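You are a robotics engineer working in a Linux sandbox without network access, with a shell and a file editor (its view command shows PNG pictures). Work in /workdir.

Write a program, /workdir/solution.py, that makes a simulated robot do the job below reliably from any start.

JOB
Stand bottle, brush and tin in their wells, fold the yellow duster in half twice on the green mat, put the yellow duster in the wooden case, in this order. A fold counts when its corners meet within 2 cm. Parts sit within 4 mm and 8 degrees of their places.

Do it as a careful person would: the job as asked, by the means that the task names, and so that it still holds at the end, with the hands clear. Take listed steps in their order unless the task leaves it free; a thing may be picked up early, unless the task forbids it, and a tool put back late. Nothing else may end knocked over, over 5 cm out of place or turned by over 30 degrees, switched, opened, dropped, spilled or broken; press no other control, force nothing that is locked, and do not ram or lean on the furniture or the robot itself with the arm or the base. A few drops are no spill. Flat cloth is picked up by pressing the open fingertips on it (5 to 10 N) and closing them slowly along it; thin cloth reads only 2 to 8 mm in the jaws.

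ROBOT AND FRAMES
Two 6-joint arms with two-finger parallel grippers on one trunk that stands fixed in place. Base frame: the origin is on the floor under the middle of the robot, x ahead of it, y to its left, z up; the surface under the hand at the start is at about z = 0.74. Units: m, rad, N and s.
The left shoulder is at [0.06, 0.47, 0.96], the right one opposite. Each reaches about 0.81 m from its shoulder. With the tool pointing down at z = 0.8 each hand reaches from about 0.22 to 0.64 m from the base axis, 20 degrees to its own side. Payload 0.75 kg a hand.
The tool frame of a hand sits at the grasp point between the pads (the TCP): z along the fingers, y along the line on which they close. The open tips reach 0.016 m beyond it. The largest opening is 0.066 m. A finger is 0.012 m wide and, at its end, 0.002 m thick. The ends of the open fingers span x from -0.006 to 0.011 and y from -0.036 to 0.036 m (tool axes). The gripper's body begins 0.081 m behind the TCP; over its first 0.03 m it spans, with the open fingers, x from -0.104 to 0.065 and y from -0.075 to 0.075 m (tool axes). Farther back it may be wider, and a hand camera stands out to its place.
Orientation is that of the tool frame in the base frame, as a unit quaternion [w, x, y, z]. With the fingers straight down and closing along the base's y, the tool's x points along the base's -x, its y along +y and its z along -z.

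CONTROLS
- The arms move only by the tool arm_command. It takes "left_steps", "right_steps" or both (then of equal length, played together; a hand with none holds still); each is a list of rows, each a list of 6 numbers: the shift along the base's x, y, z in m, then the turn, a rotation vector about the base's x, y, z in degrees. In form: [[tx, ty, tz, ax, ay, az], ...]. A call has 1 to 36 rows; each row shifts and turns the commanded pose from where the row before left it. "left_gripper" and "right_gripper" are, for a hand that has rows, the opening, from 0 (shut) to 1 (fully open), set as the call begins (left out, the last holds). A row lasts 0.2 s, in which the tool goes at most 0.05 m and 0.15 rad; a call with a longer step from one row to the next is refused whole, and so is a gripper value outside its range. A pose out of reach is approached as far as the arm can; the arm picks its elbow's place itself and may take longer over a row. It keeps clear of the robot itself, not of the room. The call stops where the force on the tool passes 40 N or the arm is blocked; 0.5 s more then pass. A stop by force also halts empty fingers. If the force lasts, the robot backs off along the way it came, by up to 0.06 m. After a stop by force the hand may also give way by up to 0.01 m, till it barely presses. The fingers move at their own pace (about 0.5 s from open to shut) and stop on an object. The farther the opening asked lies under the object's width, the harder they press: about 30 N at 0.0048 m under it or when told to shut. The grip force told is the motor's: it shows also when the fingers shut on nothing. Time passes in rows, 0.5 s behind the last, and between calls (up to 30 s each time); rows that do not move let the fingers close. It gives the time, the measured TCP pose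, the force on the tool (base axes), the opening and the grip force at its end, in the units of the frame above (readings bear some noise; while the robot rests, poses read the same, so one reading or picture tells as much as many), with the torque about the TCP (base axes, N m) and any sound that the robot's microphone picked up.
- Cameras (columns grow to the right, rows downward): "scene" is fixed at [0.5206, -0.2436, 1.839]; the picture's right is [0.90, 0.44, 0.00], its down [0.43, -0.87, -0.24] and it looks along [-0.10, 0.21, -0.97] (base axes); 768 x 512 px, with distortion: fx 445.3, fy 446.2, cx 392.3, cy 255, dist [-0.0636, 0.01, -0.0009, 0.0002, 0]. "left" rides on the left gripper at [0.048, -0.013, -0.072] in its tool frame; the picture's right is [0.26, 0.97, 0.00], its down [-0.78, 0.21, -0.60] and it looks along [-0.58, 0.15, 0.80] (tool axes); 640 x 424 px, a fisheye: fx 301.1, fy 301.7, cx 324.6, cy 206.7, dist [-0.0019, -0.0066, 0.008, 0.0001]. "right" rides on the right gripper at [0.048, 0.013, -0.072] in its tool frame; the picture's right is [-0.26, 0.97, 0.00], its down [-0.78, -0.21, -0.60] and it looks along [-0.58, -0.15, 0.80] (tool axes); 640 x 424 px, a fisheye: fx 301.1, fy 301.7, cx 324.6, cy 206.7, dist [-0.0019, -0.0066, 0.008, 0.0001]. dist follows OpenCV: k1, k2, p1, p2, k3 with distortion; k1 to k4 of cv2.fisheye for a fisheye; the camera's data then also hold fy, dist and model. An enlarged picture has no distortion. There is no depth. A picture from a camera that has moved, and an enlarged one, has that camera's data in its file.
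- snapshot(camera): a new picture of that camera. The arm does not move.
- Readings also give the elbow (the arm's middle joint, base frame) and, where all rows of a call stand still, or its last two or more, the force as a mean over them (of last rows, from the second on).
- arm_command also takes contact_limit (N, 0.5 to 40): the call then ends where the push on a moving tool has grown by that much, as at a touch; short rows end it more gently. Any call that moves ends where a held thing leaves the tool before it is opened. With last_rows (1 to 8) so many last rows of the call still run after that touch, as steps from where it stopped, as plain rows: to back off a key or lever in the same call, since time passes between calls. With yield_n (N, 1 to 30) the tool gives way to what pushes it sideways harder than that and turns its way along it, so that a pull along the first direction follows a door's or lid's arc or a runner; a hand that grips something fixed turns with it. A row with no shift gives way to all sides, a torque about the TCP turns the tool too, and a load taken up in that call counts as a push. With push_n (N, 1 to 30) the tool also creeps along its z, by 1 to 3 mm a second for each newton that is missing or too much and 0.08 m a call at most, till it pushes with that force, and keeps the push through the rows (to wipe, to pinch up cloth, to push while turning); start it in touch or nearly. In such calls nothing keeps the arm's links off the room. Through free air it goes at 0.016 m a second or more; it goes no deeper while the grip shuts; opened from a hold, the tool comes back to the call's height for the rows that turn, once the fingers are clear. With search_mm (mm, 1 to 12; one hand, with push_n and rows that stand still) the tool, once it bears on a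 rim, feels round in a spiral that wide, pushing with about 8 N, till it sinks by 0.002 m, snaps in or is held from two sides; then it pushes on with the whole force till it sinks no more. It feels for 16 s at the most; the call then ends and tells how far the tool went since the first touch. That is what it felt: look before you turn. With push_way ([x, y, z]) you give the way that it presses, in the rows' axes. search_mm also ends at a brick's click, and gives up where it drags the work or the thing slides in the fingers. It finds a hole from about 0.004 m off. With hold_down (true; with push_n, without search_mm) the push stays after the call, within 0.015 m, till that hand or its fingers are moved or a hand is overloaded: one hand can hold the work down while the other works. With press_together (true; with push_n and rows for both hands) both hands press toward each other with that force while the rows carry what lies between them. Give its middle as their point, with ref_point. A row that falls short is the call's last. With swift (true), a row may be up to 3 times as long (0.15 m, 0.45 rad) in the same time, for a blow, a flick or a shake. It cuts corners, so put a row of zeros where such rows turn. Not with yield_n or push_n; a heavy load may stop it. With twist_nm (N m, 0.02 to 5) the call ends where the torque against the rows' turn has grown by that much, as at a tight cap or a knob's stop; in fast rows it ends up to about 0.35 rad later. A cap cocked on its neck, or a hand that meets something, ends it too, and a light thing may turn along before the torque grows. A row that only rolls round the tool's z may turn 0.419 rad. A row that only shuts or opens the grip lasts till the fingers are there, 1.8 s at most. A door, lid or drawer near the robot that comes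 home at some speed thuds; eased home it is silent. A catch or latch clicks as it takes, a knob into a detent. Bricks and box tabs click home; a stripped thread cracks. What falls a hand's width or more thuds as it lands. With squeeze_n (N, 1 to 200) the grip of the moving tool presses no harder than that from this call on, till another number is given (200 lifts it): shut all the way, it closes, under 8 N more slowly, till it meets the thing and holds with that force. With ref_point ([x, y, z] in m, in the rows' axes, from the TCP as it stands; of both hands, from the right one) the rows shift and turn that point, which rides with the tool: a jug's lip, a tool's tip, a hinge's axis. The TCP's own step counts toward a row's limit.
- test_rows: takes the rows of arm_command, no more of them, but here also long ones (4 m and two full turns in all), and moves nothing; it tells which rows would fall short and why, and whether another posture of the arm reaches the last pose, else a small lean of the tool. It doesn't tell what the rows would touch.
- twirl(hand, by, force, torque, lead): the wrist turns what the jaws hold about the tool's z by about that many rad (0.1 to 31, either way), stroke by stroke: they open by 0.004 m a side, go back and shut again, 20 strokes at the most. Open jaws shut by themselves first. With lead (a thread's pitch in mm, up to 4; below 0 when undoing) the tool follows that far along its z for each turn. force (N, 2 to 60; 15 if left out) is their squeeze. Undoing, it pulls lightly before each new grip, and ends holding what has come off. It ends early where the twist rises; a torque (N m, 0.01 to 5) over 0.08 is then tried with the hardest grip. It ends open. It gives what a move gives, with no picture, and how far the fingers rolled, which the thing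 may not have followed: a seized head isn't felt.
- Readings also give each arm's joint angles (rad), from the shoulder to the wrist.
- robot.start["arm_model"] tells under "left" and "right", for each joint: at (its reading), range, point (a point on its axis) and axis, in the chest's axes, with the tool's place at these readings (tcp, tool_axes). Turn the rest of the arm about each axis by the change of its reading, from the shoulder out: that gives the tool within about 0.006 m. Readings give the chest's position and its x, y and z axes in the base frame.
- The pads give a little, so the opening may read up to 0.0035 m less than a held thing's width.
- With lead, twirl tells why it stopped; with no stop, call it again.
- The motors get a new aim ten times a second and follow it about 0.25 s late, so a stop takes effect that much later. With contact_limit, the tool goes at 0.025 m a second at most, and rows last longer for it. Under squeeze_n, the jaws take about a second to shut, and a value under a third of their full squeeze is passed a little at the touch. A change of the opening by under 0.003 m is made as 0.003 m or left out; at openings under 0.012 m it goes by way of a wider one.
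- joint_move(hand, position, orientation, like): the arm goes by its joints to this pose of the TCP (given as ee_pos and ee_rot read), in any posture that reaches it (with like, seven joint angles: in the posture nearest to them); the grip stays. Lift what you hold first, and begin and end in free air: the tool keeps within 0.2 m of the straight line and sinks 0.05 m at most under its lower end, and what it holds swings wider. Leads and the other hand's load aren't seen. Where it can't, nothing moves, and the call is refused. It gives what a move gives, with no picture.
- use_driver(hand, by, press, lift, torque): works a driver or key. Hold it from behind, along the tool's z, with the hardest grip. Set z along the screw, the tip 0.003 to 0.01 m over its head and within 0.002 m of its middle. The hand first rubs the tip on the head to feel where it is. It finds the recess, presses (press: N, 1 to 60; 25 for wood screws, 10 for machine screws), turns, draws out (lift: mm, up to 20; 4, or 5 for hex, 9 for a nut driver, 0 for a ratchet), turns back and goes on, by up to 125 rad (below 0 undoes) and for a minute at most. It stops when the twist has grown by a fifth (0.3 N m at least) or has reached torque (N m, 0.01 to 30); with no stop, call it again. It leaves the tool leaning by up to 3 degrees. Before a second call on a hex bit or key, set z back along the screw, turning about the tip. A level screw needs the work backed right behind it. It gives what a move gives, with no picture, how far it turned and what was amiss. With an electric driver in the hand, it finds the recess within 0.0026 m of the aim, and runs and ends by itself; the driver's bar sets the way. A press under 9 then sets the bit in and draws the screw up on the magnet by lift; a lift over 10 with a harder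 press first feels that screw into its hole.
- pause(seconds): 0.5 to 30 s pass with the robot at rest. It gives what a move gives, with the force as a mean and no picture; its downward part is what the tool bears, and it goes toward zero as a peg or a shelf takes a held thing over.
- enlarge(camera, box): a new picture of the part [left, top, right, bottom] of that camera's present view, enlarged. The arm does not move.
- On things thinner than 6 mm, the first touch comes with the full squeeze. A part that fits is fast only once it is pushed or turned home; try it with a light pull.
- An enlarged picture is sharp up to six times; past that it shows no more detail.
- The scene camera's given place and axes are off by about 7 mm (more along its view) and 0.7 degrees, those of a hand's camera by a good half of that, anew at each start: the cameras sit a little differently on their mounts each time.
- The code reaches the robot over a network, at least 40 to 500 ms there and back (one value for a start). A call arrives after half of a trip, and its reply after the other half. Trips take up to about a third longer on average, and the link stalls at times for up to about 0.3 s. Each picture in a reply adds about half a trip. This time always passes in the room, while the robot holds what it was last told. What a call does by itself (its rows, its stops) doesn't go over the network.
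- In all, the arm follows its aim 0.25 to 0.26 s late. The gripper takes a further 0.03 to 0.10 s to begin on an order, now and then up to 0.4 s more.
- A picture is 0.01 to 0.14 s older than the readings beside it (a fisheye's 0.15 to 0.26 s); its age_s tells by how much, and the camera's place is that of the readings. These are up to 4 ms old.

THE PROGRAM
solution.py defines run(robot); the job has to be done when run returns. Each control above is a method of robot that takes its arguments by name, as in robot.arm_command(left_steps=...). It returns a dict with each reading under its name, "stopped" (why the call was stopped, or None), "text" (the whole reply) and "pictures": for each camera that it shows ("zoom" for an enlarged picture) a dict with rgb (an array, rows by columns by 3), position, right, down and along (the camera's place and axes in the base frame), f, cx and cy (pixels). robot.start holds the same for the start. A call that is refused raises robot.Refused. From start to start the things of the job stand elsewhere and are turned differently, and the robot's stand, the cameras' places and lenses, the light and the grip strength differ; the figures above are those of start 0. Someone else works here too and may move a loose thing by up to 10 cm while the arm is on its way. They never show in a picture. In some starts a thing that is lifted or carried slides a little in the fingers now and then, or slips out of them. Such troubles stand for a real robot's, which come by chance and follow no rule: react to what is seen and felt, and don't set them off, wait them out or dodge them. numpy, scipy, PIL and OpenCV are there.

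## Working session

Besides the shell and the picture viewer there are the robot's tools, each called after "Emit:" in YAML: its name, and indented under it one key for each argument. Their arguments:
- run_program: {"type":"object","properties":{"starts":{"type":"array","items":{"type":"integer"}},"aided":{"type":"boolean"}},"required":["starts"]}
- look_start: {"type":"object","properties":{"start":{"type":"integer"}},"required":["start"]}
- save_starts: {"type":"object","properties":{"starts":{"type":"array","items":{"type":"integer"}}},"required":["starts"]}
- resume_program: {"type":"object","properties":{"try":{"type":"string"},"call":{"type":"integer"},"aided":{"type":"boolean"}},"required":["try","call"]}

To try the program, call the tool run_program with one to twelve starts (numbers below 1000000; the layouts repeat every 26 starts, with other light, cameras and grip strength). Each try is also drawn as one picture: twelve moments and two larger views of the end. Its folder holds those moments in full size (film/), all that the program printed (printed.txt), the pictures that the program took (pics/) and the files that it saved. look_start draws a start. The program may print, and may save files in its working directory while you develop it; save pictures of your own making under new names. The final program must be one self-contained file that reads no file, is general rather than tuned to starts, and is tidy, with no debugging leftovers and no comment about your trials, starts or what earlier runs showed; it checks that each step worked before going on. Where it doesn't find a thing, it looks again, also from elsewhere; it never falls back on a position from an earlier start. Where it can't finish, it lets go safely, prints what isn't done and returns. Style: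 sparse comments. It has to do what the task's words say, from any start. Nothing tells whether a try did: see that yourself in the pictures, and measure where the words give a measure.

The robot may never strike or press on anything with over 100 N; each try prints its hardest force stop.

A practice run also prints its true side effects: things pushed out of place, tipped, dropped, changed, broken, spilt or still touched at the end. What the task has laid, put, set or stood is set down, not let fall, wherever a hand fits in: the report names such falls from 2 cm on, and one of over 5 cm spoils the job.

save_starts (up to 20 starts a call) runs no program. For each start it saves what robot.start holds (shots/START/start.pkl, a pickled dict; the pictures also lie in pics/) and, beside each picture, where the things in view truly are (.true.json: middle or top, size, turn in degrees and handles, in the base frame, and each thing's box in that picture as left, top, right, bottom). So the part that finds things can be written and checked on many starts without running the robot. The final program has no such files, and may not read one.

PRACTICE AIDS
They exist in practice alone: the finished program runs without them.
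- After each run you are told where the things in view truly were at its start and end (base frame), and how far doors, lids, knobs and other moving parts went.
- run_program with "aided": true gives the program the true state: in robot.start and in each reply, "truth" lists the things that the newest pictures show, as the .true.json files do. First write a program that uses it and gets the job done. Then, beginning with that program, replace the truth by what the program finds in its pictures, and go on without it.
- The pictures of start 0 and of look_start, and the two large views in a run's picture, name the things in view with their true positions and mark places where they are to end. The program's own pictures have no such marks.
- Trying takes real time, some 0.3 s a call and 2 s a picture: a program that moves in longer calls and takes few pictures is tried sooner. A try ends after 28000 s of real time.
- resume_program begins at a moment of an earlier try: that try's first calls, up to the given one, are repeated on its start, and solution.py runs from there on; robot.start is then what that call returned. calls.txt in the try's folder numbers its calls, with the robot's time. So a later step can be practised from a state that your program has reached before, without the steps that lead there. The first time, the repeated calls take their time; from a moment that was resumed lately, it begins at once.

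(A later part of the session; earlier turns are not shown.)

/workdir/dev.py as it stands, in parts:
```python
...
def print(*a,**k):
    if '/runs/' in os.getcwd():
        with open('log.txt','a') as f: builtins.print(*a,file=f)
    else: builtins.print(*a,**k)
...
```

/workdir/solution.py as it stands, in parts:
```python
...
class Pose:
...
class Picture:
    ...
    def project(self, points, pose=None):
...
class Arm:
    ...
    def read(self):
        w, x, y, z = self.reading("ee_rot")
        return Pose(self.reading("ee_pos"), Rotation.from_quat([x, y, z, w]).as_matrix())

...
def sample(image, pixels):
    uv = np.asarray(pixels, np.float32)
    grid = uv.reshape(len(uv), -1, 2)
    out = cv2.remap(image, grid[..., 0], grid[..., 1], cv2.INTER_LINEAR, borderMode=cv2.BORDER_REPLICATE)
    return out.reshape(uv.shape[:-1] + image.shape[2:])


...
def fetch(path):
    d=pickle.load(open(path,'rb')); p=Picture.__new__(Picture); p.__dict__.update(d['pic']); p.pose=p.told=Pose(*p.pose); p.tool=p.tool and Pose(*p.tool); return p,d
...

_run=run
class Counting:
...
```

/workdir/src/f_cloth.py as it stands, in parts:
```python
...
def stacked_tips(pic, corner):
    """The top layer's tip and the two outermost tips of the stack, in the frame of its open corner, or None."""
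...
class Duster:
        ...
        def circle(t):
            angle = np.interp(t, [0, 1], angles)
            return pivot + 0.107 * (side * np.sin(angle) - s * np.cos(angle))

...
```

Emit:
run_program:
  starts: [300,301,302,303,304,305,306,307,308,309,310,311]

```text
start 300: the program ran to its end; ended at 494 s after 290 calls; force stops 2, the hardest at 40 N; side effects: none; picture: runs/150_start300/film.png
truly, at the start (base frame, m): fluid bottle middle [0.555, 0.272, 0.782], turned -86.0 degrees; record brush middle [0.319, 0.129, 0.759], turned -114.0 degrees; putty tin middle [0.406, 0.213, 0.757], turned -65.0 degrees; yellow duster middle [0.464, -0.269, 0.74], its own corners [[0.341, -0.111, 0.741], [0.325, -0.4, 0.741], [0.578, -0.42, 0.741], [0.594, -0.132, 0.743]], 100% lying open; green mat top [0.435, -0.08, 0.74], turned 90.0 degrees; wooden case top [0.496, 0.06, 0.745], turned -90.0 degrees; wooden case middle [0.525, 0.06, 0.755], turned -90.0 degrees
truly, at the end (base frame, m): fluid bottle middle [0.628, 0.136, 0.787], turned -115.0 degrees; record brush middle [0.627, 0.064, 0.764], turned -90.0 degrees; putty tin middle [0.63, -0.011, 0.762], turned -48.0 degrees; yellow duster middle [0.511, 0.068, 0.75], its own corners [[0.542, -0.014, 0.746], [0.553, -0.012, 0.752], [0.553, -0.014, 0.753], [0.547, -0.011, 0.746]], 27% lying open; green mat top [0.435, -0.08, 0.74], turned 90.0 degrees; wooden case top [0.501, 0.061, 0.745], turned -89.0 degrees; switch spacer middle [0.475, -0.718, 0.807], turned -90.0 degrees; green wafer middle [0.475, -0.75, 0.795], turned -90.0 degrees; switch spacer middle [0.475, -0.718, 0.783], turned -90.0 degrees; switch spacer middle [0.475, -0.782, 0.807], turned -90.0 degrees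; selector base middle [0.475, -0.75, 0.8], turned -90.0 degrees; scrap tray middle [0.49, -0.55, 0.752], turned -90.0 degrees; new wafer middle [0.45, -0.945, 0.765], turned -90.0 degrees

start 301: the program ran to its end; ended at 640 s after 372 calls; force stops 2, the hardest at 40 N; side effects: none; picture: runs/150_start301/film.png
truly, at the start (base frame, m): fluid bottle middle [0.659, 0.283, 0.782], turned -31.0 degrees; record brush middle [0.485, 0.309, 0.759], turned 45.0 degrees; putty tin middle [0.34, 0.224, 0.757], turned 174.0 degrees; yellow duster middle [0.473, -0.223, 0.74], its own corners [[0.306, -0.115, 0.741], [0.386, -0.393, 0.741], [0.631, -0.329, 0.741], [0.551, -0.051, 0.743]], 100% lying open; green mat top [0.435, -0.03, 0.74], turned 90.0 degrees; wooden case top [0.496, 0.11, 0.745], turned -90.0 degrees; wooden case middle [0.525, 0.11, 0.755], turned -90.0 degrees
truly, at the end (base frame, m): fluid bottle middle [0.625, 0.19, 0.787], turned -150.0 degrees; record brush middle [0.624, 0.12, 0.764], turned -89.0 degrees; putty tin middle [0.626, 0.046, 0.762], turned 176.0 degrees; yellow duster middle [0.482, 0.124, 0.751], its own corners [[0.54, 0.062, 0.746], [0.521, 0.041, 0.751], [0.533, 0.047, 0.748], [0.537, 0.06, 0.746]], 26% lying open; green mat top [0.435, -0.03, 0.74], turned 90.0 degrees; wooden case top [0.498, 0.115, 0.745], turned -89.0 degrees; switch spacer middle [0.475, -0.668, 0.807], turned -90.0 degrees; switch spacer middle [0.475, -0.732, 0.807], turned -90.0 degrees; green wafer middle [0.475, -0.7, 0.795], turned -90.0 degrees; switch spacer middle [0.475, -0.668, 0.783], turned -90.0 degrees; selector base middle [0.475, -0.7, 0.8], turned -90.0 degrees; scrap tray middle [0.49, -0.5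, 0.752], turned -90.0 degrees; new wafer middle [0.45, -0.895, 0.765], turned -90.0 degrees

start 302: the program ran to its end; ended at 439 s after 270 calls; force stops 0; side effects: none; picture: runs/150_start302/film.png
truly, at the start (base frame, m): fluid bottle middle [0.301, 0.289, 0.782], turned -12.0 degrees; record brush middle [0.623, 0.305, 0.759], turned -163.0 degrees; putty tin middle [0.323, 0.18, 0.757], turned 95.0 degrees; yellow duster middle [0.532, -0.205, 0.74], its own corners [[0.409, -0.048, 0.741], [0.393, -0.337, 0.741], [0.646, -0.356, 0.741], [0.662, -0.067, 0.743]], 100% lying open; green mat top [0.435, -0.03, 0.74], turned 90.0 degrees; wooden case top [0.496, 0.11, 0.745], turned -90.0 degrees; wooden case middle [0.525, 0.11, 0.755], turned -90.0 degrees
truly, at the end (base frame, m): fluid bottle middle [0.625, 0.189, 0.787], turned 65.0 degrees; record brush middle [0.627, 0.118, 0.764], turned 92.0 degrees; putty tin middle [0.627, 0.044, 0.762], turned 96.0 degrees; yellow duster middle [0.493, 0.121, 0.749], its own corners [[0.538, 0.046, 0.749], [0.536, 0.045, 0.753], [0.541, 0.044, 0.755], [0.538, 0.04, 0.746]], 27% lying open; green mat top [0.435, -0.03, 0.74], turned 90.0 degrees; wooden case top [0.5, 0.113, 0.745], turned -89.0 degrees; switch spacer middle [0.475, -0.668, 0.807], turned -90.0 degrees; switch spacer middle [0.475, -0.732, 0.807], turned -90.0 degrees; green wafer middle [0.475, -0.7, 0.795], turned -90.0 degrees; switch spacer middle [0.475, -0.668, 0.783], turned -90.0 degrees; selector base middle [0.475, -0.7, 0.8], turned -90.0 degrees; new wafer middle [0.45, -0.895, 0.765], turned -90.0 degrees; scrap tray middle [0.49, -0.5, 0.752], turned -90.0 degrees; scale plate middle [0.545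, -0.895, 0.764], turned -90.0 degrees

start 303: the program ran to its end; ended at 450 s after 275 calls; force stops 1, the hardest at 40 N; side effects: none; picture: runs/150_start303/film.png
truly, at the start (base frame, m): fluid bottle middle [0.441, 0.234, 0.782], turned 60.0 degrees; record brush middle [0.558, 0.276, 0.759], turned -19.0 degrees; putty tin middle [0.282, 0.099, 0.757], turned 50.0 degrees; yellow duster middle [0.493, -0.238, 0.74], its own corners [[0.356, -0.094, 0.741], [0.368, -0.383, 0.741], [0.621, -0.378, 0.741], [0.609, -0.089, 0.743]], 100% lying open; green mat top [0.435, -0.08, 0.74], turned 90.0 degrees; wooden case top [0.496, 0.06, 0.745], turned -90.0 degrees; wooden case middle [0.525, 0.06, 0.755], turned -90.0 degrees
truly, at the end (base frame, m): fluid bottle middle [0.626, 0.143, 0.787], turned 47.0 degrees; record brush middle [0.629, 0.07, 0.764], turned -87.0 degrees; putty tin middle [0.63, -0.004, 0.762], turned -7.0 degrees; yellow duster middle [0.508, 0.074, 0.75], its own corners [[0.552, -0.002, 0.748], [0.552, -0.007, 0.752], [0.557, 0.0, 0.754], [0.544, -0.006, 0.746]], 26% lying open; green mat top [0.435, -0.08, 0.74], turned 90.0 degrees; wooden case top [0.502, 0.065, 0.745], turned -88.0 degrees; switch spacer middle [0.475, -0.718, 0.807], turned -90.0 degrees; green wafer middle [0.475, -0.75, 0.795], turned -90.0 degrees; switch spacer middle [0.475, -0.718, 0.783], turned -90.0 degrees; switch spacer middle [0.475, -0.782, 0.807], turned -90.0 degrees; selector base middle [0.475, -0.75, 0.8], turned -90.0 degrees; scrap tray middle [0.49, -0.55, 0.752], turned -90.0 degrees; new wafer middle [0.45, -0.945, 0.765], turned -90.0 degrees

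start 304: the program ran to its end; ended at 781 s after 441 calls; force stops 1, the hardest at 40 N; side effects: none; picture: runs/150_start304/film.png
truly, at the start (base frame, m): fluid bottle middle [0.676, 0.212, 0.782], turned 67.0 degrees; record brush middle [0.582, 0.241, 0.759], turned 87.0 degrees; putty tin middle [0.292, 0.098, 0.757], turned -62.0 degrees; yellow duster middle [0.486, -0.209, 0.74], its own corners [[0.345, -0.069, 0.741], [0.365, -0.357, 0.741], [0.618, -0.346, 0.741], [0.598, -0.057, 0.743]], 100% lying open; green mat top [0.435, -0.08, 0.74], turned 90.0 degrees; wooden case top [0.496, 0.06, 0.745], turned -90.0 degrees; wooden case middle [0.525, 0.06, 0.755], turned -90.0 degrees
truly, at the end (base frame, m): fluid bottle middle [0.62, 0.137, 0.787], turned -51.0 degrees; record brush middle [0.62, 0.067, 0.764], turned -89.0 degrees; putty tin middle [0.624, -0.009, 0.762], turned -79.0 degrees; yellow duster middle [0.507, 0.07, 0.749], its own corners [[0.531, -0.013, 0.747], [0.54, -0.012, 0.749], [0.552, -0.01, 0.747], [0.544, -0.017, 0.746]], 28% lying open; green mat top [0.435, -0.08, 0.74], turned 90.0 degrees; wooden case top [0.495, 0.061, 0.745], turned -89.0 degrees; switch spacer middle [0.475, -0.718, 0.807], turned -90.0 degrees; green wafer middle [0.475, -0.75, 0.795], turned -90.0 degrees; switch spacer middle [0.475, -0.718, 0.783], turned -90.0 degrees; switch spacer middle [0.475, -0.782, 0.807], turned -90.0 degrees; selector base middle [0.475, -0.75, 0.8], turned -90.0 degrees; scrap tray middle [0.49, -0.55, 0.752], turned -90.0 degrees; new wafer middle [0.45, -0.945, 0.765], turned -90.0 degrees

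start 305: the program ran to its end; ended at 529 s after 309 calls; force stops 1, the hardest at 40 N; side effects: none; picture: runs/150_start305/film.png
truly, at the start (base frame, m): fluid bottle middle [0.702, 0.215, 0.782], turned -117.0 degrees; record brush middle [0.525, 0.243, 0.759], turned 25.0 degrees; putty tin middle [0.275, 0.2, 0.757], turned 29.0 degrees; yellow duster middle [0.485, -0.25, 0.74], its own corners [[0.381, -0.08, 0.741], [0.332, -0.366, 0.741], [0.581, -0.414, 0.741], [0.63, -0.129, 0.743]], 100% lying open; green mat top [0.435, -0.08, 0.74], turned 90.0 degrees; wooden case top [0.496, 0.06, 0.745], turned -90.0 degrees; wooden case middle [0.525, 0.06, 0.755], turned -90.0 degrees
truly, at the end (base frame, m): fluid bottle middle [0.629, 0.142, 0.787], turned 155.0 degrees; record brush middle [0.631, 0.07, 0.764], turned -88.0 degrees; putty tin middle [0.633, -0.004, 0.762], turned -126.0 degrees; yellow duster middle [0.505, 0.068, 0.749], its own corners [[0.535, -0.013, 0.749], [0.55, -0.009, 0.752], [0.547, -0.014, 0.752], [0.537, -0.017, 0.746]], 27% lying open; green mat top [0.435, -0.08, 0.74], turned 90.0 degrees; wooden case top [0.503, 0.065, 0.745], turned -88.0 degrees; switch spacer middle [0.475, -0.718, 0.807], turned -90.0 degrees; switch spacer middle [0.475, -0.718, 0.783], turned -90.0 degrees; green wafer middle [0.475, -0.75, 0.795], turned -90.0 degrees; switch spacer middle [0.475, -0.782, 0.807], turned -90.0 degrees; selector base middle [0.475, -0.75, 0.8], turned -90.0 degrees; scrap tray middle [0.49, -0.55, 0.752], turned -90.0 degrees; new wafer middle [0.45, -0.945, 0.765], turned -90.0 degrees

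start 306: the program ran to its end; ended at 430 s after 266 calls; force stops 1, the hardest at 40 N; side effects: none; picture: runs/150_start306/film.png
truly, at the start (base frame, m): fluid bottle middle [0.482, 0.263, 0.782], turned 15.0 degrees; record brush middle [0.621, 0.289, 0.759], turned 131.0 degrees; putty tin middle [0.306, 0.198, 0.757], turned 34.0 degrees; yellow duster middle [0.546, -0.187, 0.74], its own corners [[0.374, -0.087, 0.741], [0.467, -0.361, 0.741], [0.709, -0.285, 0.741], [0.616, -0.011, 0.743]], 100% lying open; green mat top [0.435, -0.03, 0.74], turned 90.0 degrees; wooden case top [0.496, 0.11, 0.745], turned -90.0 degrees; wooden case middle [0.525, 0.11, 0.755], turned -90.0 degrees
truly, at the end (base frame, m): fluid bottle middle [0.623, 0.186, 0.787], turned 0.0 degrees; record brush middle [0.624, 0.114, 0.764], turned -89.0 degrees; putty tin middle [0.623, 0.039, 0.762], turned 29.0 degrees; yellow duster middle [0.494, 0.128, 0.75], its own corners [[0.534, 0.052, 0.752], [0.547, 0.056, 0.752], [0.55, 0.054, 0.753], [0.536, 0.051, 0.746]], 27% lying open; green mat top [0.435, -0.03, 0.74], turned 90.0 degrees; wooden case top [0.496, 0.112, 0.745], turned -90.0 degrees; switch spacer middle [0.475, -0.668, 0.807], turned -90.0 degrees; switch spacer middle [0.475, -0.732, 0.807], turned -90.0 degrees; green wafer middle [0.475, -0.7, 0.795], turned -90.0 degrees; switch spacer middle [0.475, -0.668, 0.783], turned -90.0 degrees; selector base middle [0.475, -0.7, 0.8], turned -90.0 degrees; new wafer middle [0.45, -0.895, 0.765], turned -90.0 degrees; scrap tray middle [0.49, -0.5, 0.752], turned -90.0 degrees

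start 307: the program ran to its end; ended at 508 s after 286 calls; force stops 1, the hardest at 40 N; side effects: none; picture: runs/150_start307/film.png
truly, at the start (base frame, m): fluid bottle middle [0.599, 0.287, 0.782], turned 77.0 degrees; record brush middle [0.469, 0.267, 0.759], turned 14.0 degrees; putty tin middle [0.308, 0.208, 0.757], turned 138.0 degrees; yellow duster middle [0.555, -0.184, 0.74], its own corners [[0.452, -0.013, 0.741], [0.401, -0.298, 0.741], [0.649, -0.348, 0.741], [0.701, -0.063, 0.743]], 100% lying open; green mat top [0.435, -0.03, 0.74], turned 90.0 degrees; wooden case top [0.496, 0.11, 0.745], turned -90.0 degrees; wooden case middle [0.525, 0.11, 0.755], turned -90.0 degrees
truly, at the end (base frame, m): fluid bottle middle [0.618, 0.193, 0.787], turned 50.0 degrees; record brush middle [0.622, 0.122, 0.764], turned -87.0 degrees; putty tin middle [0.623, 0.048, 0.762], turned 141.0 degrees; yellow duster middle [0.511, 0.127, 0.749], its own corners [[0.544, 0.058, 0.746], [0.56, 0.043, 0.75], [0.567, 0.047, 0.749], [0.55, 0.052, 0.746]], 29% lying open; green mat top [0.435, -0.03, 0.74], turned 90.0 degrees; wooden case top [0.494, 0.113, 0.745], turned -87.0 degrees; switch spacer middle [0.475, -0.668, 0.807], turned -90.0 degrees; switch spacer middle [0.475, -0.732, 0.807], turned -90.0 degrees; green wafer middle [0.475, -0.7, 0.795], turned -90.0 degrees; switch spacer middle [0.475, -0.668, 0.783], turned -90.0 degrees; selector base middle [0.475, -0.7, 0.8], turned -90.0 degrees; scrap tray middle [0.49, -0.5, 0.752], turned -90.0 degrees; new wafer middle [0.45, -0.895, 0.765], turned -90.0 degrees; scale plate middle [0.545, -0.895, 0.764], turned -90.0 degrees

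start 308: the program ran to its end; ended at 478 s after 271 calls; force stops 2, the hardest at 40 N; side effects: none; picture: runs/150_start308/film.png
truly, at the start (base frame, m): fluid bottle middle [0.702, 0.239, 0.782], turned -169.0 degrees; record brush middle [0.372, 0.361, 0.759], turned 133.0 degrees; putty tin middle [0.455, 0.34, 0.757], turned 44.0 degrees; yellow duster middle [0.549, -0.146, 0.74], its own corners [[0.435, 0.018, 0.741], [0.403, -0.27, 0.741], [0.655, -0.303, 0.741], [0.686, -0.016, 0.743]], 100% lying open; green mat top [0.435, 0.02, 0.74], turned 90.0 degrees; wooden case top [0.496, 0.16, 0.745], turned -90.0 degrees; wooden case middle [0.525, 0.16, 0.755], turned -90.0 degrees
truly, at the end (base frame, m): fluid bottle middle [0.626, 0.238, 0.787], turned 73.0 degrees; record brush middle [0.626, 0.166, 0.764], turned 91.0 degrees; putty tin middle [0.629, 0.093, 0.762], turned 106.0 degrees; yellow duster middle [0.499, 0.165, 0.749], its own corners [[0.539, 0.083, 0.747], [0.549, 0.09, 0.755], [0.545, 0.087, 0.755], [0.544, 0.092, 0.746]], 26% lying open; green mat top [0.435, 0.02, 0.74], turned 90.0 degrees; wooden case top [0.5, 0.163, 0.745], turned -89.0 degrees; switch spacer middle [0.475, -0.682, 0.807], turned -90.0 degrees; switch spacer middle [0.475, -0.618, 0.807], turned -90.0 degrees; green wafer middle [0.475, -0.65, 0.795], turned -90.0 degrees; switch spacer middle [0.475, -0.618, 0.783], turned -90.0 degrees; selector base middle [0.475, -0.65, 0.8], turned -90.0 degrees; new wafer middle [0.45, -0.845, 0.765], turned -90.0 degrees; scrap tray middle [0.49, -0.45, 0.752], turned -90.0 degrees; scale plate middle [0.545, -0.845, 0.764], turned -90.0 degrees; parking board middle [0.55, -0.845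, 0.751], turned -90.0 degrees; burnt wafer middle [0.61, -0.66, 0.743], turned -98.0 degrees

start 309: the program ran to its end; ended at 459 s after 281 calls; force stops 0; side effects: none; picture: runs/150_start309/film.png
truly, at the start (base frame, m): fluid bottle middle [0.688, 0.397, 0.782], turned -106.0 degrees; record brush middle [0.599, 0.39, 0.759], turned 67.0 degrees; putty tin middle [0.378, 0.309, 0.757], turned 149.0 degrees; yellow duster middle [0.565, -0.105, 0.74], its own corners [[0.42, 0.031, 0.741], [0.448, -0.257, 0.741], [0.701, -0.238, 0.741], [0.673, 0.05, 0.743]], 100% lying open; green mat top [0.485, 0.07, 0.74], turned 90.0 degrees; wooden case top [0.546, 0.21, 0.745], turned -90.0 degrees; wooden case middle [0.575, 0.21, 0.755], turned -90.0 degrees
truly, at the end (base frame, m): fluid bottle middle [0.676, 0.293, 0.787], turned -148.0 degrees; record brush middle [0.678, 0.222, 0.764], turned -88.0 degrees; putty tin middle [0.679, 0.148, 0.762], turned -134.0 degrees; yellow duster middle [0.549, 0.227, 0.75], its own corners [[0.593, 0.149, 0.748], [0.6, 0.152, 0.752], [0.603, 0.156, 0.753], [0.593, 0.148, 0.746]], 26% lying open; green mat top [0.485, 0.07, 0.74], turned 90.0 degrees; wooden case top [0.55, 0.216, 0.745], turned -88.0 degrees; switch spacer middle [0.525, -0.632, 0.807], turned -90.0 degrees; green wafer middle [0.525, -0.6, 0.795], turned -90.0 degrees; switch spacer middle [0.525, -0.568, 0.807], turned -90.0 degrees; switch spacer middle [0.525, -0.632, 0.783], turned -90.0 degrees; switch spacer middle [0.525, -0.568, 0.783], turned -90.0 degrees; new wafer middle [0.5, -0.795, 0.765], turned -90.0 degrees; selector base middle [0.525, -0.6, 0.8], turned -90.0 degrees

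start 310: the program ran to its end; ended at 678 s after 354 calls; force stops 1, the hardest at 40 N; side effects: none; picture: runs/150_start310/film.png
truly, at the start (base frame, m): fluid bottle middle [0.459, 0.168, 0.782], turned -23.0 degrees; record brush middle [0.287, 0.099, 0.759], turned 40.0 degrees; putty tin middle [0.569, 0.226, 0.757], turned 11.0 degrees; yellow duster middle [0.531, -0.313, 0.74], its own corners [[0.424, -0.145, 0.741], [0.38, -0.431, 0.741], [0.629, -0.475, 0.741], [0.674, -0.19, 0.743]], 100% lying open; green mat top [0.435, -0.13, 0.74], turned 90.0 degrees; wooden case top [0.496, 0.01, 0.745], turned -90.0 degrees; wooden case middle [0.525, 0.01, 0.755], turned -90.0 degrees
truly, at the end (base frame, m): fluid bottle middle [0.624, 0.086, 0.787], turned 54.0 degrees; record brush middle [0.625, 0.015, 0.764], turned -89.0 degrees; putty tin middle [0.625, -0.059, 0.762], turned 0.0 degrees; yellow duster middle [0.478, -0.003, 0.75], its own corners [[0.511, -0.087, 0.748], [0.508, -0.085, 0.749], [0.532, -0.078, 0.759], [0.506, -0.074, 0.746]], 29% lying open; green mat top [0.435, -0.13, 0.74], turned 90.0 degrees; wooden case top [0.497, 0.011, 0.745], turned -89.0 degrees; switch spacer middle [0.475, -0.768, 0.807], turned -90.0 degrees; switch spacer middle [0.475, -0.768, 0.783], turned -90.0 degrees; green wafer middle [0.475, -0.8, 0.795], turned -90.0 degrees; switch spacer middle [0.475, -0.832, 0.807], turned -90.0 degrees; scrap tray middle [0.49, -0.6, 0.752], turned -90.0 degrees; selector base middle [0.475, -0.8, 0.8], turned -90.0 degrees

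start 311: the program ran to its end; ended at 556 s after 331 calls; force stops 1, the hardest at 40 N; side effects: none; picture: runs/150_start311/film.png
truly, at the start (base frame, m): fluid bottle middle [0.533, 0.261, 0.782], turned -79.0 degrees; record brush middle [0.616, 0.282, 0.759], turned -165.0 degrees; putty tin middle [0.344, 0.197, 0.757], turned 70.0 degrees; yellow duster middle [0.529, -0.255, 0.74], its own corners [[0.381, -0.123, 0.741], [0.416, -0.41, 0.741], [0.668, -0.384, 0.741], [0.633, -0.097, 0.743]], 100% lying open; green mat top [0.435, -0.03, 0.74], turned 90.0 degrees; wooden case top [0.496, 0.11, 0.745], turned -90.0 degrees; wooden case middle [0.525, 0.11, 0.755], turned -90.0 degrees
truly, at the end (base frame, m): fluid bottle middle [0.625, 0.192, 0.787], turned -90.0 degrees; record brush middle [0.628, 0.12, 0.764], turned 92.0 degrees; putty tin middle [0.627, 0.046, 0.762], turned 102.0 degrees; yellow duster middle [0.497, 0.107, 0.749], its own corners [[0.536, 0.026, 0.748], [0.54, 0.021, 0.749], [0.543, 0.034, 0.761], [0.541, 0.041, 0.746]], 27% lying open; green mat top [0.435, -0.03, 0.74], turned 90.0 degrees; wooden case top [0.499, 0.115, 0.745], turned -88.0 degrees; switch spacer middle [0.475, -0.668, 0.807], turned -90.0 degrees; switch spacer middle [0.475, -0.732, 0.807], turned -90.0 degrees; green wafer middle [0.475, -0.7, 0.795], turned -90.0 degrees; switch spacer middle [0.475, -0.668, 0.783], turned -90.0 degrees; selector base middle [0.475, -0.7, 0.8], turned -90.0 degrees; new wafer middle [0.45, -0.895, 0.765], turned -90.0 degrees; scrap tray middle [0.49, -0.5, 0.752], turned -90.0 degrees
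```

```bash
cd /workdir; cat > ec.py <<'E'
import numpy as np
C={300:[[0.542,-0.014,0.746],[0.553,-0.012,0.752],[0.553,-0.014,0.753],[0.547,-0.011,0.746]],
301:[[0.54,0.062,0.746],[0.521,0.041,0.751],[0.533,0.047,0.748],[0.537,0.06,0.746]],
302:[[0.538,0.046,0.749],[0.536,0.045,0.753],[0.541,0.044,0.755],[0.538,0.04,0.746]],
303:[[0.552,-0.002,0.748],[0.552,-0.007,0.752],[0.557,0.0,0.754],[0.544,-0.006,0.746]],
304:[[0.531,-0.013,0.747],[0.54,-0.012,0.749],[0.552,-0.01,0.747],[0.544,-0.017,0.746]],
305:[[0.535,-0.013,0.749],[0.55,-0.009,0.752],[0.547,-0.014,0.752],[0.537,-0.017,0.746]],
306:[[0.534,0.052,0.752],[0.547,0.056,0.752],[0.55,0.054,0.753],[0.536,0.051,0.746]],
307:[[0.544,0.058,0.746],[0.56,0.043,0.75],[0.567,0.047,0.749],[0.55,0.052,0.746]],
308:[[0.539,0.083,0.747],[0.549,0.09,0.755],[0.545,0.087,0.755],[0.544,0.092,0.746]],
309:[[0.593,0.149,0.748],[0.6,0.152,0.752],[0.603,0.156,0.753],[0.593,0.148,0.746]],
310:[[0.511,-0.087,0.748],[0.508,-0.085,0.749],[0.532,-0.078,0.759],[0.506,-0.074,0.746]],
311:[[0.536,0.026,0.748],[0.54,0.021,0.749],[0.543,0.034,0.761],[0.541,0.041,0.746]]}
for s,k in C.items():
    k=np.array(k)*1e3; d=k[:,None]-k; n=np.linalg.norm
    print(s,'%.0f/%.0f'%(n(d[...,:2],axis=2).max(),n(d,axis=2).max()),(k[:3]-k[3]).round().astype(int).tolist(), 'AD %.0f BC %.0f AB %.0f CD %.0f'%(n(d[0,3]),n(d[1,2]),n(d[0,1]),n(d[2,3])))
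E
python3 ec.py; for s in 300 301 302 303 304 305 306 307 308 309 310 311; do echo "== $s"; grep -E "^(WIDE|SLIPPED|tips|DRAW|REDO|Stopped|shift|up2|size|G |well 0.[0-5])" runs/150_start$s/log.txt | tr '\n' '|' | cut -c1-900; echo; done
```

```text
300 11/13 [[-5, -3, 0], [6, -1, 6], [6, -3, 7]] AD 6 BC 2 AB 13 CD 10
301 28/29 [[3, 2, 0], [-16, -19, 5], [-4, -13, 2]] AD 4 BC 14 AB 29 CD 14
302 6/10 [[0, 6, 3], [-2, 5, 7], [3, 4, 9]] AD 7 BC 5 AB 5 CD 10
303 14/16 [[8, 4, 2], [8, -1, 6], [13, 6, 8]] AD 9 BC 9 AB 6 CD 16
304 21/21 [[-13, 4, 1], [-4, 5, 3], [8, 7, 1]] AD 14 BC 12 AB 9 CD 11
305 16/16 [[-2, 4, 3], [13, 8, 6], [10, 3, 6]] AD 5 BC 6 AB 16 CD 12
306 16/16 [[-2, 1, 6], [11, 5, 6], [14, 3, 7]] AD 6 BC 4 AB 14 CD 16
307 25/26 [[-6, 6, 0], [10, -9, 4], [17, -5, 3]] AD 8 BC 8 AB 22 CD 18
308 12/15 [[-5, -9, 1], [5, -2, 9], [1, -5, 9]] AD 10 BC 5 AB 15 CD 10
309 13/15 [[0, 1, 2], [7, 4, 6], [10, 8, 7]] AD 2 BC 5 AB 9 CD 15
310 26/29 [[5, -13, 2], [2, -11, 3], [26, -4, 13]] AD 14 BC 27 AB 4 CD 29
311 20/20 [[-5, -15, 2], [-1, -20, 3], [2, -7, 15]] AD 16 BC 18 AB 6 CD 17
== 300
size [6, 5]|G True|up2 0.00|shift [-11, 5]|tips [8, 8] [9, 8] [8, 8]|size [14, 12]|REDO 29 0.28|tips [-9, 10] [2, -8] [-9, 10]|DRAW x 13 0.10|tips [0, 7] [0, 6] [0, 7]|

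== 301
well 0.55 [-1, 1, 0] 2 |size [0, 3]|G True|up2 0.00|shift [-15, 9]|tips [7, -14] [14, -12] [-6, 2]|DRAW y 16 -0.06|tips [3, -8] [12, -14] [-5, -1]|DRAW x 12 0.07|tips [10, -14] [12, -14] [-6, 1]|DRAW y 18 -0.06|tips [5, -5] [12, -14] [-5, 0]|DRAW x 12 0.09|tips [14, -13] [14, -14] [-5, 0]|size [-1, 9]|REDO 22 0.04|tips [-15, -9] [-2, -26] [-12, -10]|DRAW x 16 0.11|tips [-1, -13] [6, -24] [-16, -7]|Stopped: the duster's layers would not slide together. Not done: make the folded duster's corners meet within 2 cm.|

== 302
WIDE 0.33 0.80 [5, -2, -15]|size [11, 1]|G True|up2 0.00|shift [-7, 4]|tips [8, 0] [8, 0] [8, 0]|size [-3, 11]|REDO 23 0.20|tips [-6, -8] [-1, -10] [-4, -8]|

== 303
size [3, 4]|G True|up2 0.00|shift [-13, 6]|tips [4, 4] [10, 1] [4, 4]|size [3, 4]|REDO 23 0.25|tips [-15, 3] [-7, -1] [-14, 3]|

== 304
size [13, 5]|G True|up2 0.00|shift [-12, 6]|tips [4, 8] [4, 8] [4, 8]|size [9, 12]|REDO 25 0.28|tips [-7, 4] [2, -4] [-7, 4]|

== 305
size [5, 7]|G True|up2 0.00|shift [-8, 4]|tips [-4, 13] [4, -8] [-5, 15]|DRAW x 12 0.09|tips [-2, 8] [1, -8] [-7, 12]|size [9, 16]|REDO 22 0.28|tips [-13, 4] [0, -11] [-13, 4]|DRAW x 15 0.11|tips [-3, -1] [2, -10] [-8, 0]|

== 306
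WIDE 0.28 0.65 [-3, -1, -21]|size [9, 5]|G True|up2 0.00|shift [-5, 3]|tips [7, -5] [14, -2] [7, 2]|size [10, 9]|REDO 22 0.14|tips [-14, 2] [-9, -12] [-14, 2]|

== 307
size [8, 4]|G True|up2 0.00|shift [-11, 7]|tips [12, 12] [13, 11] [12, 12]|size [13, 16]|REDO 30 0.28|tips [-10, 16] [-4, 9] [-10, 16]|

== 308
well 0.53 [-1, 2, 0] 1 |size [4, 4]|G True|up2 0.00|shift [-12, 7]|tips [4, 0] [8, -1] [7, 0]|size [7, 3]|REDO 22 0.20|tips [-16, 4] [4, -12] [-16, 4]|DRAW x 24 0.17|tips [-1, -7] [6, -10] [-2, -1]|

== 309
size [4, 7]|G True|up2 0.00|shift [-8, 4]|tips [8, -2] [8, 0] [8, 0]|size [13, 3]|REDO 22 0.18|tips [-16, 0] [-7, -8] [-16, 0]|

== 310
size [8, 3]|G True|up2 0.00|shift [-6, 4]|tips [4, -16] [4, -14] [-2, 1]|DRAW y 20 -0.06|tips [-7, -8] [1, -8] [-2, -4]|size [-1, 9]|REDO 22 0.10|tips [-12, -12] [16, -42] [-12, -12]|DRAW x 26 0.19|tips [8, -18] [24, -44] [8, -18]|DRAW x 19 0.14|tips [18, -20] [24, -18] [22, -17]|

== 311
WIDE 0.64 0.83 [1, -1, -8]|WIDE 0.58 1.00 [-2, 0, 1]|WIDE 0.65 0.96 [0, 0, -4]|size [2, 5]|G True|up2 0.00|shift [-13, 6]|tips [0, -5] [8, -6] [6, 6]|size [7, 10]|REDO 22 0.14|tips [-10, -3] [14, -20] [-10, -3]|DRAW x 26 0.19|tips [10, -7] [20, -9] [20, -9]|
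```

```bash
cd /workdir; grep -n "al{" src/f_cloth.py | cut -c1-260; cat > tv.py <<'E'
import sys,glob
exec(open('solution.py').read().split('_run=run')[0])
ims=[]
for s in sys.argv[2:]:
  row=[]
  fs=sorted(glob.glob(f'runs/{sys.argv[1]}_start{s}/al*.pkl'),key=lambda f:int(f.split('al')[-1][:-4]))
  for f in fs:
    pic,d=fetch(f); c=Pose(*d['corner'])
    grid=np.mgrid[-130:90,-130:90,0:1][...,0].transpose(1,2,0)*0.0005
    im=sample(pic.rgb,pic.project(c@grid)).copy()
    g=im.astype(np.float32); im=np.clip(g+3*(g-cv2.GaussianBlur(g,(0,0),6)),0,255).astype(np.uint8)
    t=stacked_tips(pic,c)
    if t is not None:
        for k,col in zip(t,[(255,0,0),(0,0,255),(255,0,255)]): cv2.circle(im,(int(k[1]*2000+130),int(k[0]*2000+130)),3,col,1)
    cv2.putText(im,f'{s} {f.split("/")[-1][:-4]}',(2,12),0,.4,(0,0,0)); row.append(im)
  ims+=row
while len(ims)%7: ims.append(ims[0]*0)
cv2.imwrite('m.png',np.vstack([np.hstack(ims[i:i+7]) for i in range(0,len(ims),7)])[...,::-1])
E
python3 tv.py 150 301 310 311 304 307 305 308
```

```text
551:        rig.where = corner.p; gaps(rig, 'AL', corner.yaw, ALL); self.n = getattr(self, 'n', 0) + 1; keep(pic, f'al{self.n}', true=getattr(rig, 'true', 0), corner=(corner.p, corner.R))  #dev
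```

View /workdir/m.png

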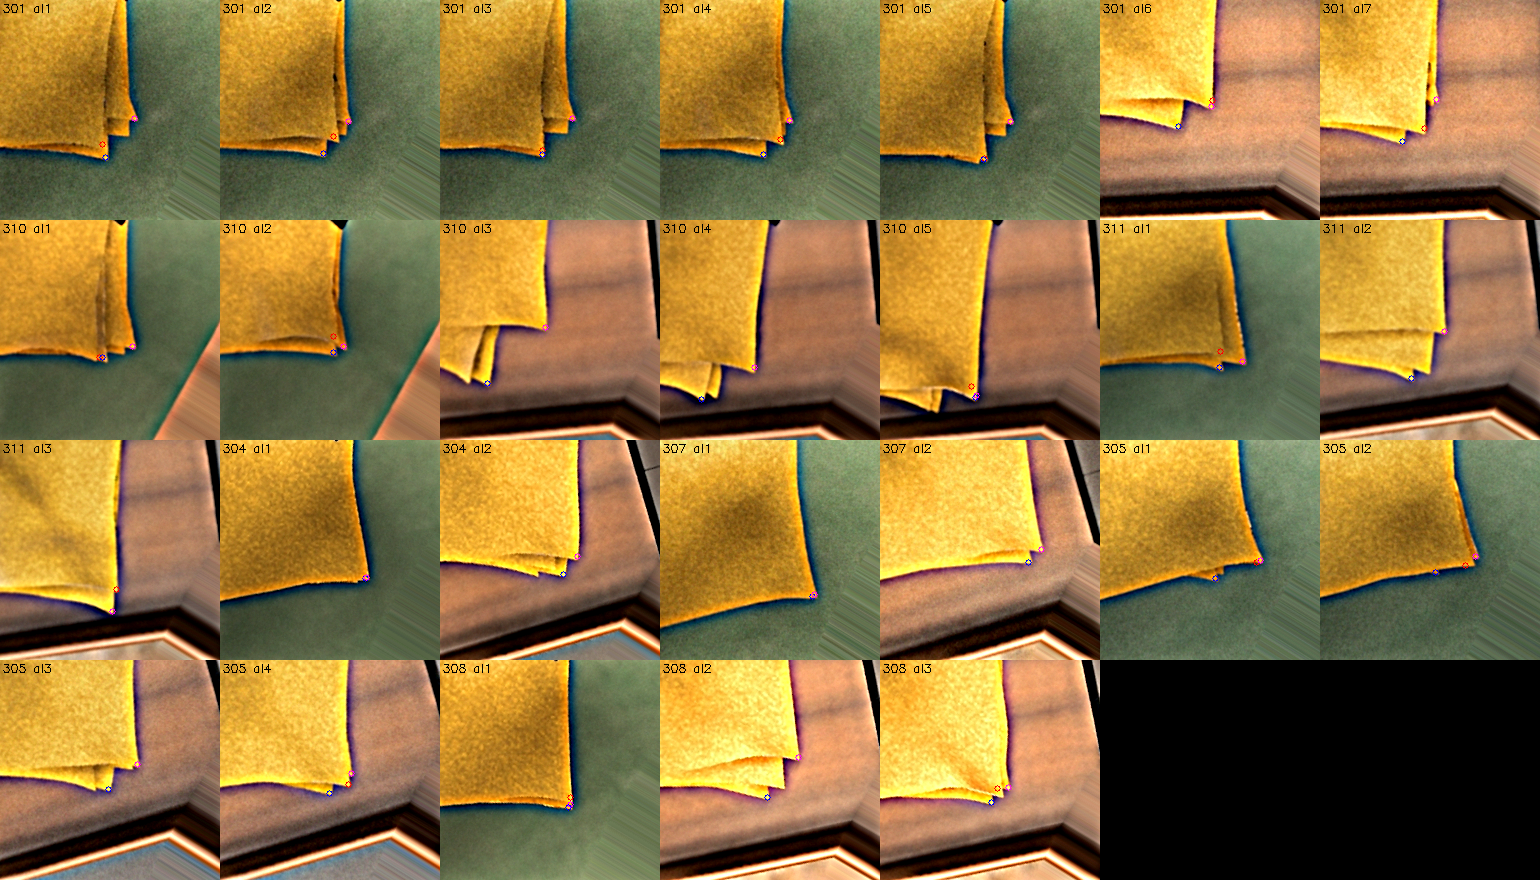

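```bash
cd /workdir; cat > dr.py <<'E'
import glob,re,ast,numpy as np
rows=[]
for f in sorted(glob.glob('runs/14[4-9]_*/log.txt')):
    last=None;dr=None;tips=None;case=0
    for l in open(f):
        if l.startswith('REDO'): case=1
        if l.startswith('AL '):
            k=np.array(ast.literal_eval(l[3:l.index(' max')])); 
            if dr and last is not None: rows.append((dr[1],f[5:17],case,dr[2:],last[:,:2].tolist(),(k-last)[:,:2].tolist(),l.split()[-1],lm,tips))
            last=k;dr=None;lm=l.split()[-1]
        if l.startswith('tips') : t=l[5:].strip()
        if l.startswith('DRAW'): dr=l.split(); tips=t
for r in sorted(rows,key=lambda r:(r[0],r[3][-1])):
    if r[0]=='x': print(r[1][:3],r[1][-3:],r[2],*r[3],str(r[4]).replace(' ',''),'d',str(r[5]).replace(' ',''),r[7],'>',r[6])
E
python3 dr.py; cat > te.py <<'E'
import sys,glob
exec(open('solution.py').read().split('_run=run')[0])
for f in sorted(glob.glob('runs/14[4-9]_*/log.txt')):
    L=open(f).read().split('\n')
    m=[l for l in L if l.startswith('MAT')]; r=[i for i,l in enumerate(L) if l.startswith('REDO')]
    if not(m and r): continue
    t=[l for l in L[:r[0]] if l.startswith('tips')]
    a=[l for l in L[r[0]:] if l.startswith('AL')]
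    if a and t and f[5:8]>='147':
        k0=np.array(eval(m[0][4:m[0].index(' max')]))[:,:2]; k1=np.array(eval(a[0][3:a[0].index(' max')]))[:,:2]
        builtins.print(f[5:8],f[14:17],L[r[0]][5:],t[-1][5:].split(']')[0]+']',str(k0.tolist()).replace(' ',''),'d',str((k1-k0).tolist()).replace(' ',''),m[0].split()[-1],a[0].split()[-1],a[-1].split()[-1])
E
python3 te.py
```

```text
149 260 1 26 -0.08 [[28,-2],[24,4],[22,14]] d [[5,-8],[5,-5],[4,0]] 28/41 > 34/46
149 256 1 16 0.01 [[1,1],[-14,-3],[-14,-4]] d [[-1,0],[7,-4],[10,-6]] 15/16 > 11/16
149 258 1 26 0.04 [[16,-3],[8,0],[-6,-5]] d [[4,-1],[10,-1],[20,-3]] 22/22 > 21/24
149 263 1 26 0.05 [[-3,4],[-25,-6],[-27,-3]] d [[-2,6],[4,3],[14,-3]] 27/28 > 21/22
149 263 1 17 0.06 [[-3,9],[-23,2],[-16,2]] d [[3,0],[10,-3],[12,-7]] 23/24 > 16/17
149 266 0 12 0.08 [[-12,14],[7,-2],[-4,3]] d [[3,-2],[5,-3],[7,-6]] 25/26 > 27/27
149 266 1 12 0.08 [[-7,10],[1,-10],[-13,0]] d [[1,0],[3,-1],[8,-6]] 22/23 > 23/24
149 266 1 13 0.09 [[-5,9],[4,-11],[-10,0]] d [[-1,0],[1,0],[7,-3]] 21/21 > 24/24
149 272 1 12 0.09 [[2,-4],[-7,13],[-6,19]] d [[-1,3],[3,-1],[7,-1]] 24/24 > 19/19
149 266 0 14 0.10 [[-9,16],[12,0],[-5,10]] d [[4,-3],[4,-6],[7,-8]] 26/27 > 28/28
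149 274 1 16 0.11 [[-3,-2],[-6,-3],[-12,12]] d [[9,-2],[11,-4],[15,-4]] 17/18 > 15/16
149 261 1 16 0.12 [[-2,-11],[-6,-4],[-13,11]] d [[-1,5],[-1,2],[6,-2]] 24/24 > 15/15
149 260 1 19 0.13 [[11,-18],[0,-3],[-3,4]] d [[17,16],[24,7],[25,10]] 26/26 > 28/41
149 265 1 26 0.15 [[-6,3],[-9,-7],[-19,5]] d [[0,0],[2,-1],[12,-8]] 20/20 > 11/12
149 260 1 26 0.19 [[30,-8],[27,0],[23,15]] d [[4,-8],[5,-6],[2,-2]] 31/43 > 38/51
146 209 0 13 0.25 [[-1,-2],[-1,2],[0,-9]] d [[0,2],[0,0],[0,2]] 11/12 > 9/12
146 211 0 24 0.25 [[0,12],[1,-5],[-21,-9]] d [[1,-2],[4,-6],[-3,-18]] 30/33 > 45/52
146 211 0 24 0.25 [[1,10],[5,-11],[-24,-27]] d [[5,-3],[10,-6],[5,-4]] 45/52 > 46/52
146 211 0 24 0.25 [[0,10],[-2,-14],[-25,-15]] d [[0,2],[-1,4],[1,1]] 35/39 > 35/40
146 211 0 24 0.25 [[0,12],[-3,-10],[-24,-14]] d [[-1,1],[-1,1],[3,0]] 35/40 > 33/37
146 211 0 24 0.25 [[-1,13],[-4,-9],[-21,-14]] d [[-1,1],[-1,1],[0,1]] 33/37 > 32/36
146 212 0 24 0.25 [[12,-1],[-1,-20],[-4,-32]] d [[-1,0],[-1,-4],[1,-5]] 35/35 > 39/39
146 212 0 24 0.25 [[11,-1],[-2,-24],[-3,-37]] d [[0,1],[0,1],[0,-2]] 39/39 > 42/42
146 212 0 24 0.25 [[11,2],[-11,-19],[-15,-27]] d [[-1,2],[1,1],[2,0]] 39/39 > 39/39
146 212 0 24 0.25 [[10,4],[-10,-18],[-13,-27]] d [[5,1],[0,7],[-1,3]] 39/39 > 41/41
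146 223 0 21 0.25 [[-1,11],[-17,1],[-23,0]] d [[-2,2],[12,-5],[18,-7]] 24/25 > 20/21
147 240 0 24 0.25 [[-5,1],[-32,-25],[-34,-7]] d [[0,0],[7,-2],[14,-2]] 40/40 > 36/37
147 240 0 24 0.25 [[-3,-9],[-32,-30],[-43,5]] d [[-2,0],[4,-3],[13,-8]] 44/44 > 43/43
147 240 0 12 0.25 [[-5,-9],[-28,-33],[-30,-3]] d [[-1,1],[0,0],[0,-1]] 43/43 > 43/43
147 240 0 11 0.25 [[-6,-8],[-28,-33],[-30,-4]] d [[-1,1],[1,1],[2,-2]] 43/43 > 42/42
147 240 0 11 0.25 [[-7,-7],[-27,-32],[-28,-6]] d [[-1,2],[-1,0],[1,-1]] 42/42 > 42/43
146 214 0 20 0.43 [[-5,-1],[-7,-4],[-18,9]] d [[7,-5],[7,-5],[18,-9]] 21/21 > 9/10
146 223 0 17 0.54 [[-3,12],[-11,10],[-16,12]] d [[8,-7],[11,-8],[12,-9]] 20/22 > 9/9
145 7/l 0 24 0.55 [[-3,11],[-5,11],[-30,18]] d [[0,1],[0,3],[15,-6]] 36/37 > 19/20
146 219 0 24 0.55 [[9,-4],[-7,16],[-23,36]] d [[-1,0],[0,1],[5,-2]] 51/52 > 45/46
146 219 0 24 0.55 [[8,-4],[-7,17],[-18,34]] d [[1,0],[0,1],[1,-1]] 45/46 > 45/45
146 220 0 24 0.55 [[10,-3],[-22,7],[-24,15]] d [[0,1],[11,-5],[20,-14]] 39/39 > 21/22
146 229 0 24 0.55 [[4,-15],[-14,-2],[-14,4]] d [[10,-12],[13,-9],[16,-11]] 26/27 > 30/33
147 237 0 24 0.55 [[5,-9],[-19,9],[-23,25]] d [[0,1],[2,1],[8,-5]] 44/44 > 34/34
147 237 0 24 0.55 [[5,-8],[-17,10],[-15,20]] d [[-1,2],[-1,0],[8,-8]] 34/34 > 27/27
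147 246 0 24 0.55 [[7,-5],[-16,13],[-17,10]] d [[9,-10],[17,-11],[19,-12]] 29/29 > 23/24
147 258 0 15 0.55 [[6,-3],[-17,12],[-23,10]] d [[1,1],[1,-3],[9,-7]] 32/32 > 25/26
145 7/l 0 16 0.75 [[-3,12],[-5,14],[-15,12]] d [[0,1],[-1,1],[3,-3]] 19/20 > 16/18
145 7/l 0 12 0.75 [[-3,13],[-6,15],[-12,9]] d [[0,0],[2,1],[3,-2]] 16/18 > 16/18
144 210 0 11 [[-2,3],[-7,11],[-11,19]] d [[0,1],[3,0],[7,-1]] 21/23 > 18/19
144 213 0 11 [[-5,6],[15,-3],[4,-1]] d [[2,-1],[3,-6],[6,-9]] 23/23 > 25/25
144 216 0 11 [[0,5],[-5,17],[-10,21]] d [[0,0],[2,-2],[6,-3]] 23/24 > 18/19
144 221 0 11 [[6,6],[8,5],[0,-6]] d [[1,-2],[2,-3],[6,-8]] 13/16 > 18/19
144 226 0 11 [[8,1],[26,6],[15,19]] d [[0,-1],[0,-1],[6,-4]] 27/27 > 26/28
144 228 0 12 [[-5,1],[-5,11],[-10,27]] d [[5,1],[7,0],[11,-3]] 29/29 > 24/24
148 7/l 1 12 [[-5,8],[-5,20],[-8,23]] d [[5,-2],[3,3],[6,-2]] 24/25 > 23/23
144 215 0 14 [[-4,5],[-38,-23],[-14,-3]] d [[3,-1],[4,-2],[9,-3]] 44/45 > 44/44
144 221 0 14 [[0,8],[-2,6],[-11,4]] d [[2,2],[2,1],[9,-4]] 12/15 > 11/13
148 16/ 1 14 [[-3,-6],[-6,6],[-12,17]] d [[-1,1],[2,-2],[10,-8]] 25/25 > 14/14
144 208 0 18 [[2,0],[0,1],[-13,12]] d [[4,1],[11,-1],[13,-3]] 19/19 > 14/18
148 0/l 1 19 [[-1,-5],[-17,-4],[-11,-6]] d [[7,-2],[10,-4],[14,-5]] 17/19 > 13/17
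148 10/ 1 19 [[5,-5],[2,-7],[-4,-3]] d [[1,2],[2,-3],[11,-9]] 10/10 > 13/16
148 10/ 1 19 [[14,-6],[-1,-3],[1,-5]] d [[-1,2],[11,-6],[10,-6]] 15/15 > 16/16
148 2/l 1 19 [[2,6],[-2,-4],[-6,-8]] d [[-1,4],[4,1],[7,-2]] 16/16 > 20/21
148 5/l 1 19 [[1,-12],[14,1],[0,16]] d [[0,0],[7,-3],[15,-11]] 28/28 > 22/23
144 226 0 20 [[-1,4],[12,6],[0,19]] d [[9,-3],[14,0],[15,0]] 19/22 > 27/27
148 22/ 1 20 [[-1,5],[-16,-2],[-12,-4]] d [[-2,-2],[7,-10],[9,-11]] 17/17 > 18/20
148 13/ 1 21 [[1,4],[1,-3],[-13,12]] d [[-3,3],[2,1],[13,-10]] 21/21 > 10/11
148 2/l 1 21 [[2,4],[-5,-8],[-12,-8]] d [[-1,2],[3,-2],[12,-10]] 18/19 > 24/24
148 22/ 1 23 [[1,-4],[-16,-14],[-17,-14]] d [[-3,4],[6,-1],[12,-5]] 22/24 > 19/21
144 231 0 24 [[-3,8],[-5,-1],[-24,11]] d [[-5,1],[1,2],[18,-9]] 27/28 > 12/13
144 233 0 24 [[13,2],[12,-8],[-11,8]] d [[1,0],[0,3],[16,-9]] 28/28 > 14/14
148 10/ 1 26 [[12,-7],[-6,-17],[-6,-17]] d [[0,-1],[15,-9],[17,-12]] 20/21 > 31/32
148 5/l 1 26 [[1,-12],[21,-2],[15,5]] d [[0,0],[-1,1],[-1,2]] 22/23 > 24/24
148 5/l 1 26 [[4,-17],[20,-7],[18,2]] d [[1,-1],[-1,2],[-3,7]] 24/24 > 29/29
149 256 22 0.12 [5, -7] [[-2,2],[3,-1],[3,-4]] d [[3,-1],[-17,-2],[-17,0]] 8/8 15/16 11/16
149 258 22 0.01 [3, -16] [[15,-2],[8,2],[4,-11]] d [[1,-1],[0,-2],[-10,6]] 15/15 22/22 21/24
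149 260 30 0.25 [14, 4] [[8,-10],[2,7],[11,6]] d [[3,-8],[-2,-10],[-14,-2]] 18/18 26/26 38/51
149 261 22 0.18 [5, -2] [[1,-7],[2,-2],[4,2]] d [[-3,-4],[-8,-2],[-17,9]] 9/10 24/24 15/15
149 263 22 0.00 [-7, -18] [[0,0],[-4,-11],[-6,-12]] d [[-3,4],[-21,5],[-21,9]] 13/16 27/28 16/17
149 265 22 0.12 [2, -7] [[-4,1],[3,-4],[1,-7]] d [[-2,2],[-12,-3],[-20,12]] 9/10 20/20 11/12
149 266 22 0.09 [7, -10] [[-6,12],[16,-5],[2,2]] d [[-1,-2],[-15,-5],[-15,-2]] 28/28 22/23 21/21
149 269 22 0.12 [10, -7] [[3,0],[6,1],[9,-5]] d [[-3,3],[-11,3],[-13,9]] 10/11 6/9 6/9
149 272 30 0.28 [7, 15] [[8,-5],[2,15],[7,16]] d [[-6,1],[-9,-2],[-13,3]] 21/21 24/24 19/19
149 274 22 0.20 [6, 0] [[-1,-2],[7,-3],[3,1]] d [[-2,0],[-13,0],[-15,11]] 8/12 17/18 15/16
149 277 22 0.15 [8, -5] [[-5,4],[9,-1],[10,-3]] d [[0,-1],[-13,2],[-19,10]] 16/16 11/12 11/12
149 279 22 0.24 [-3, 4] [[-7,1],[3,0],[-5,7]] d [[3,-8],[-7,-6],[-6,-6]] 10/12 11/13 11/13
```

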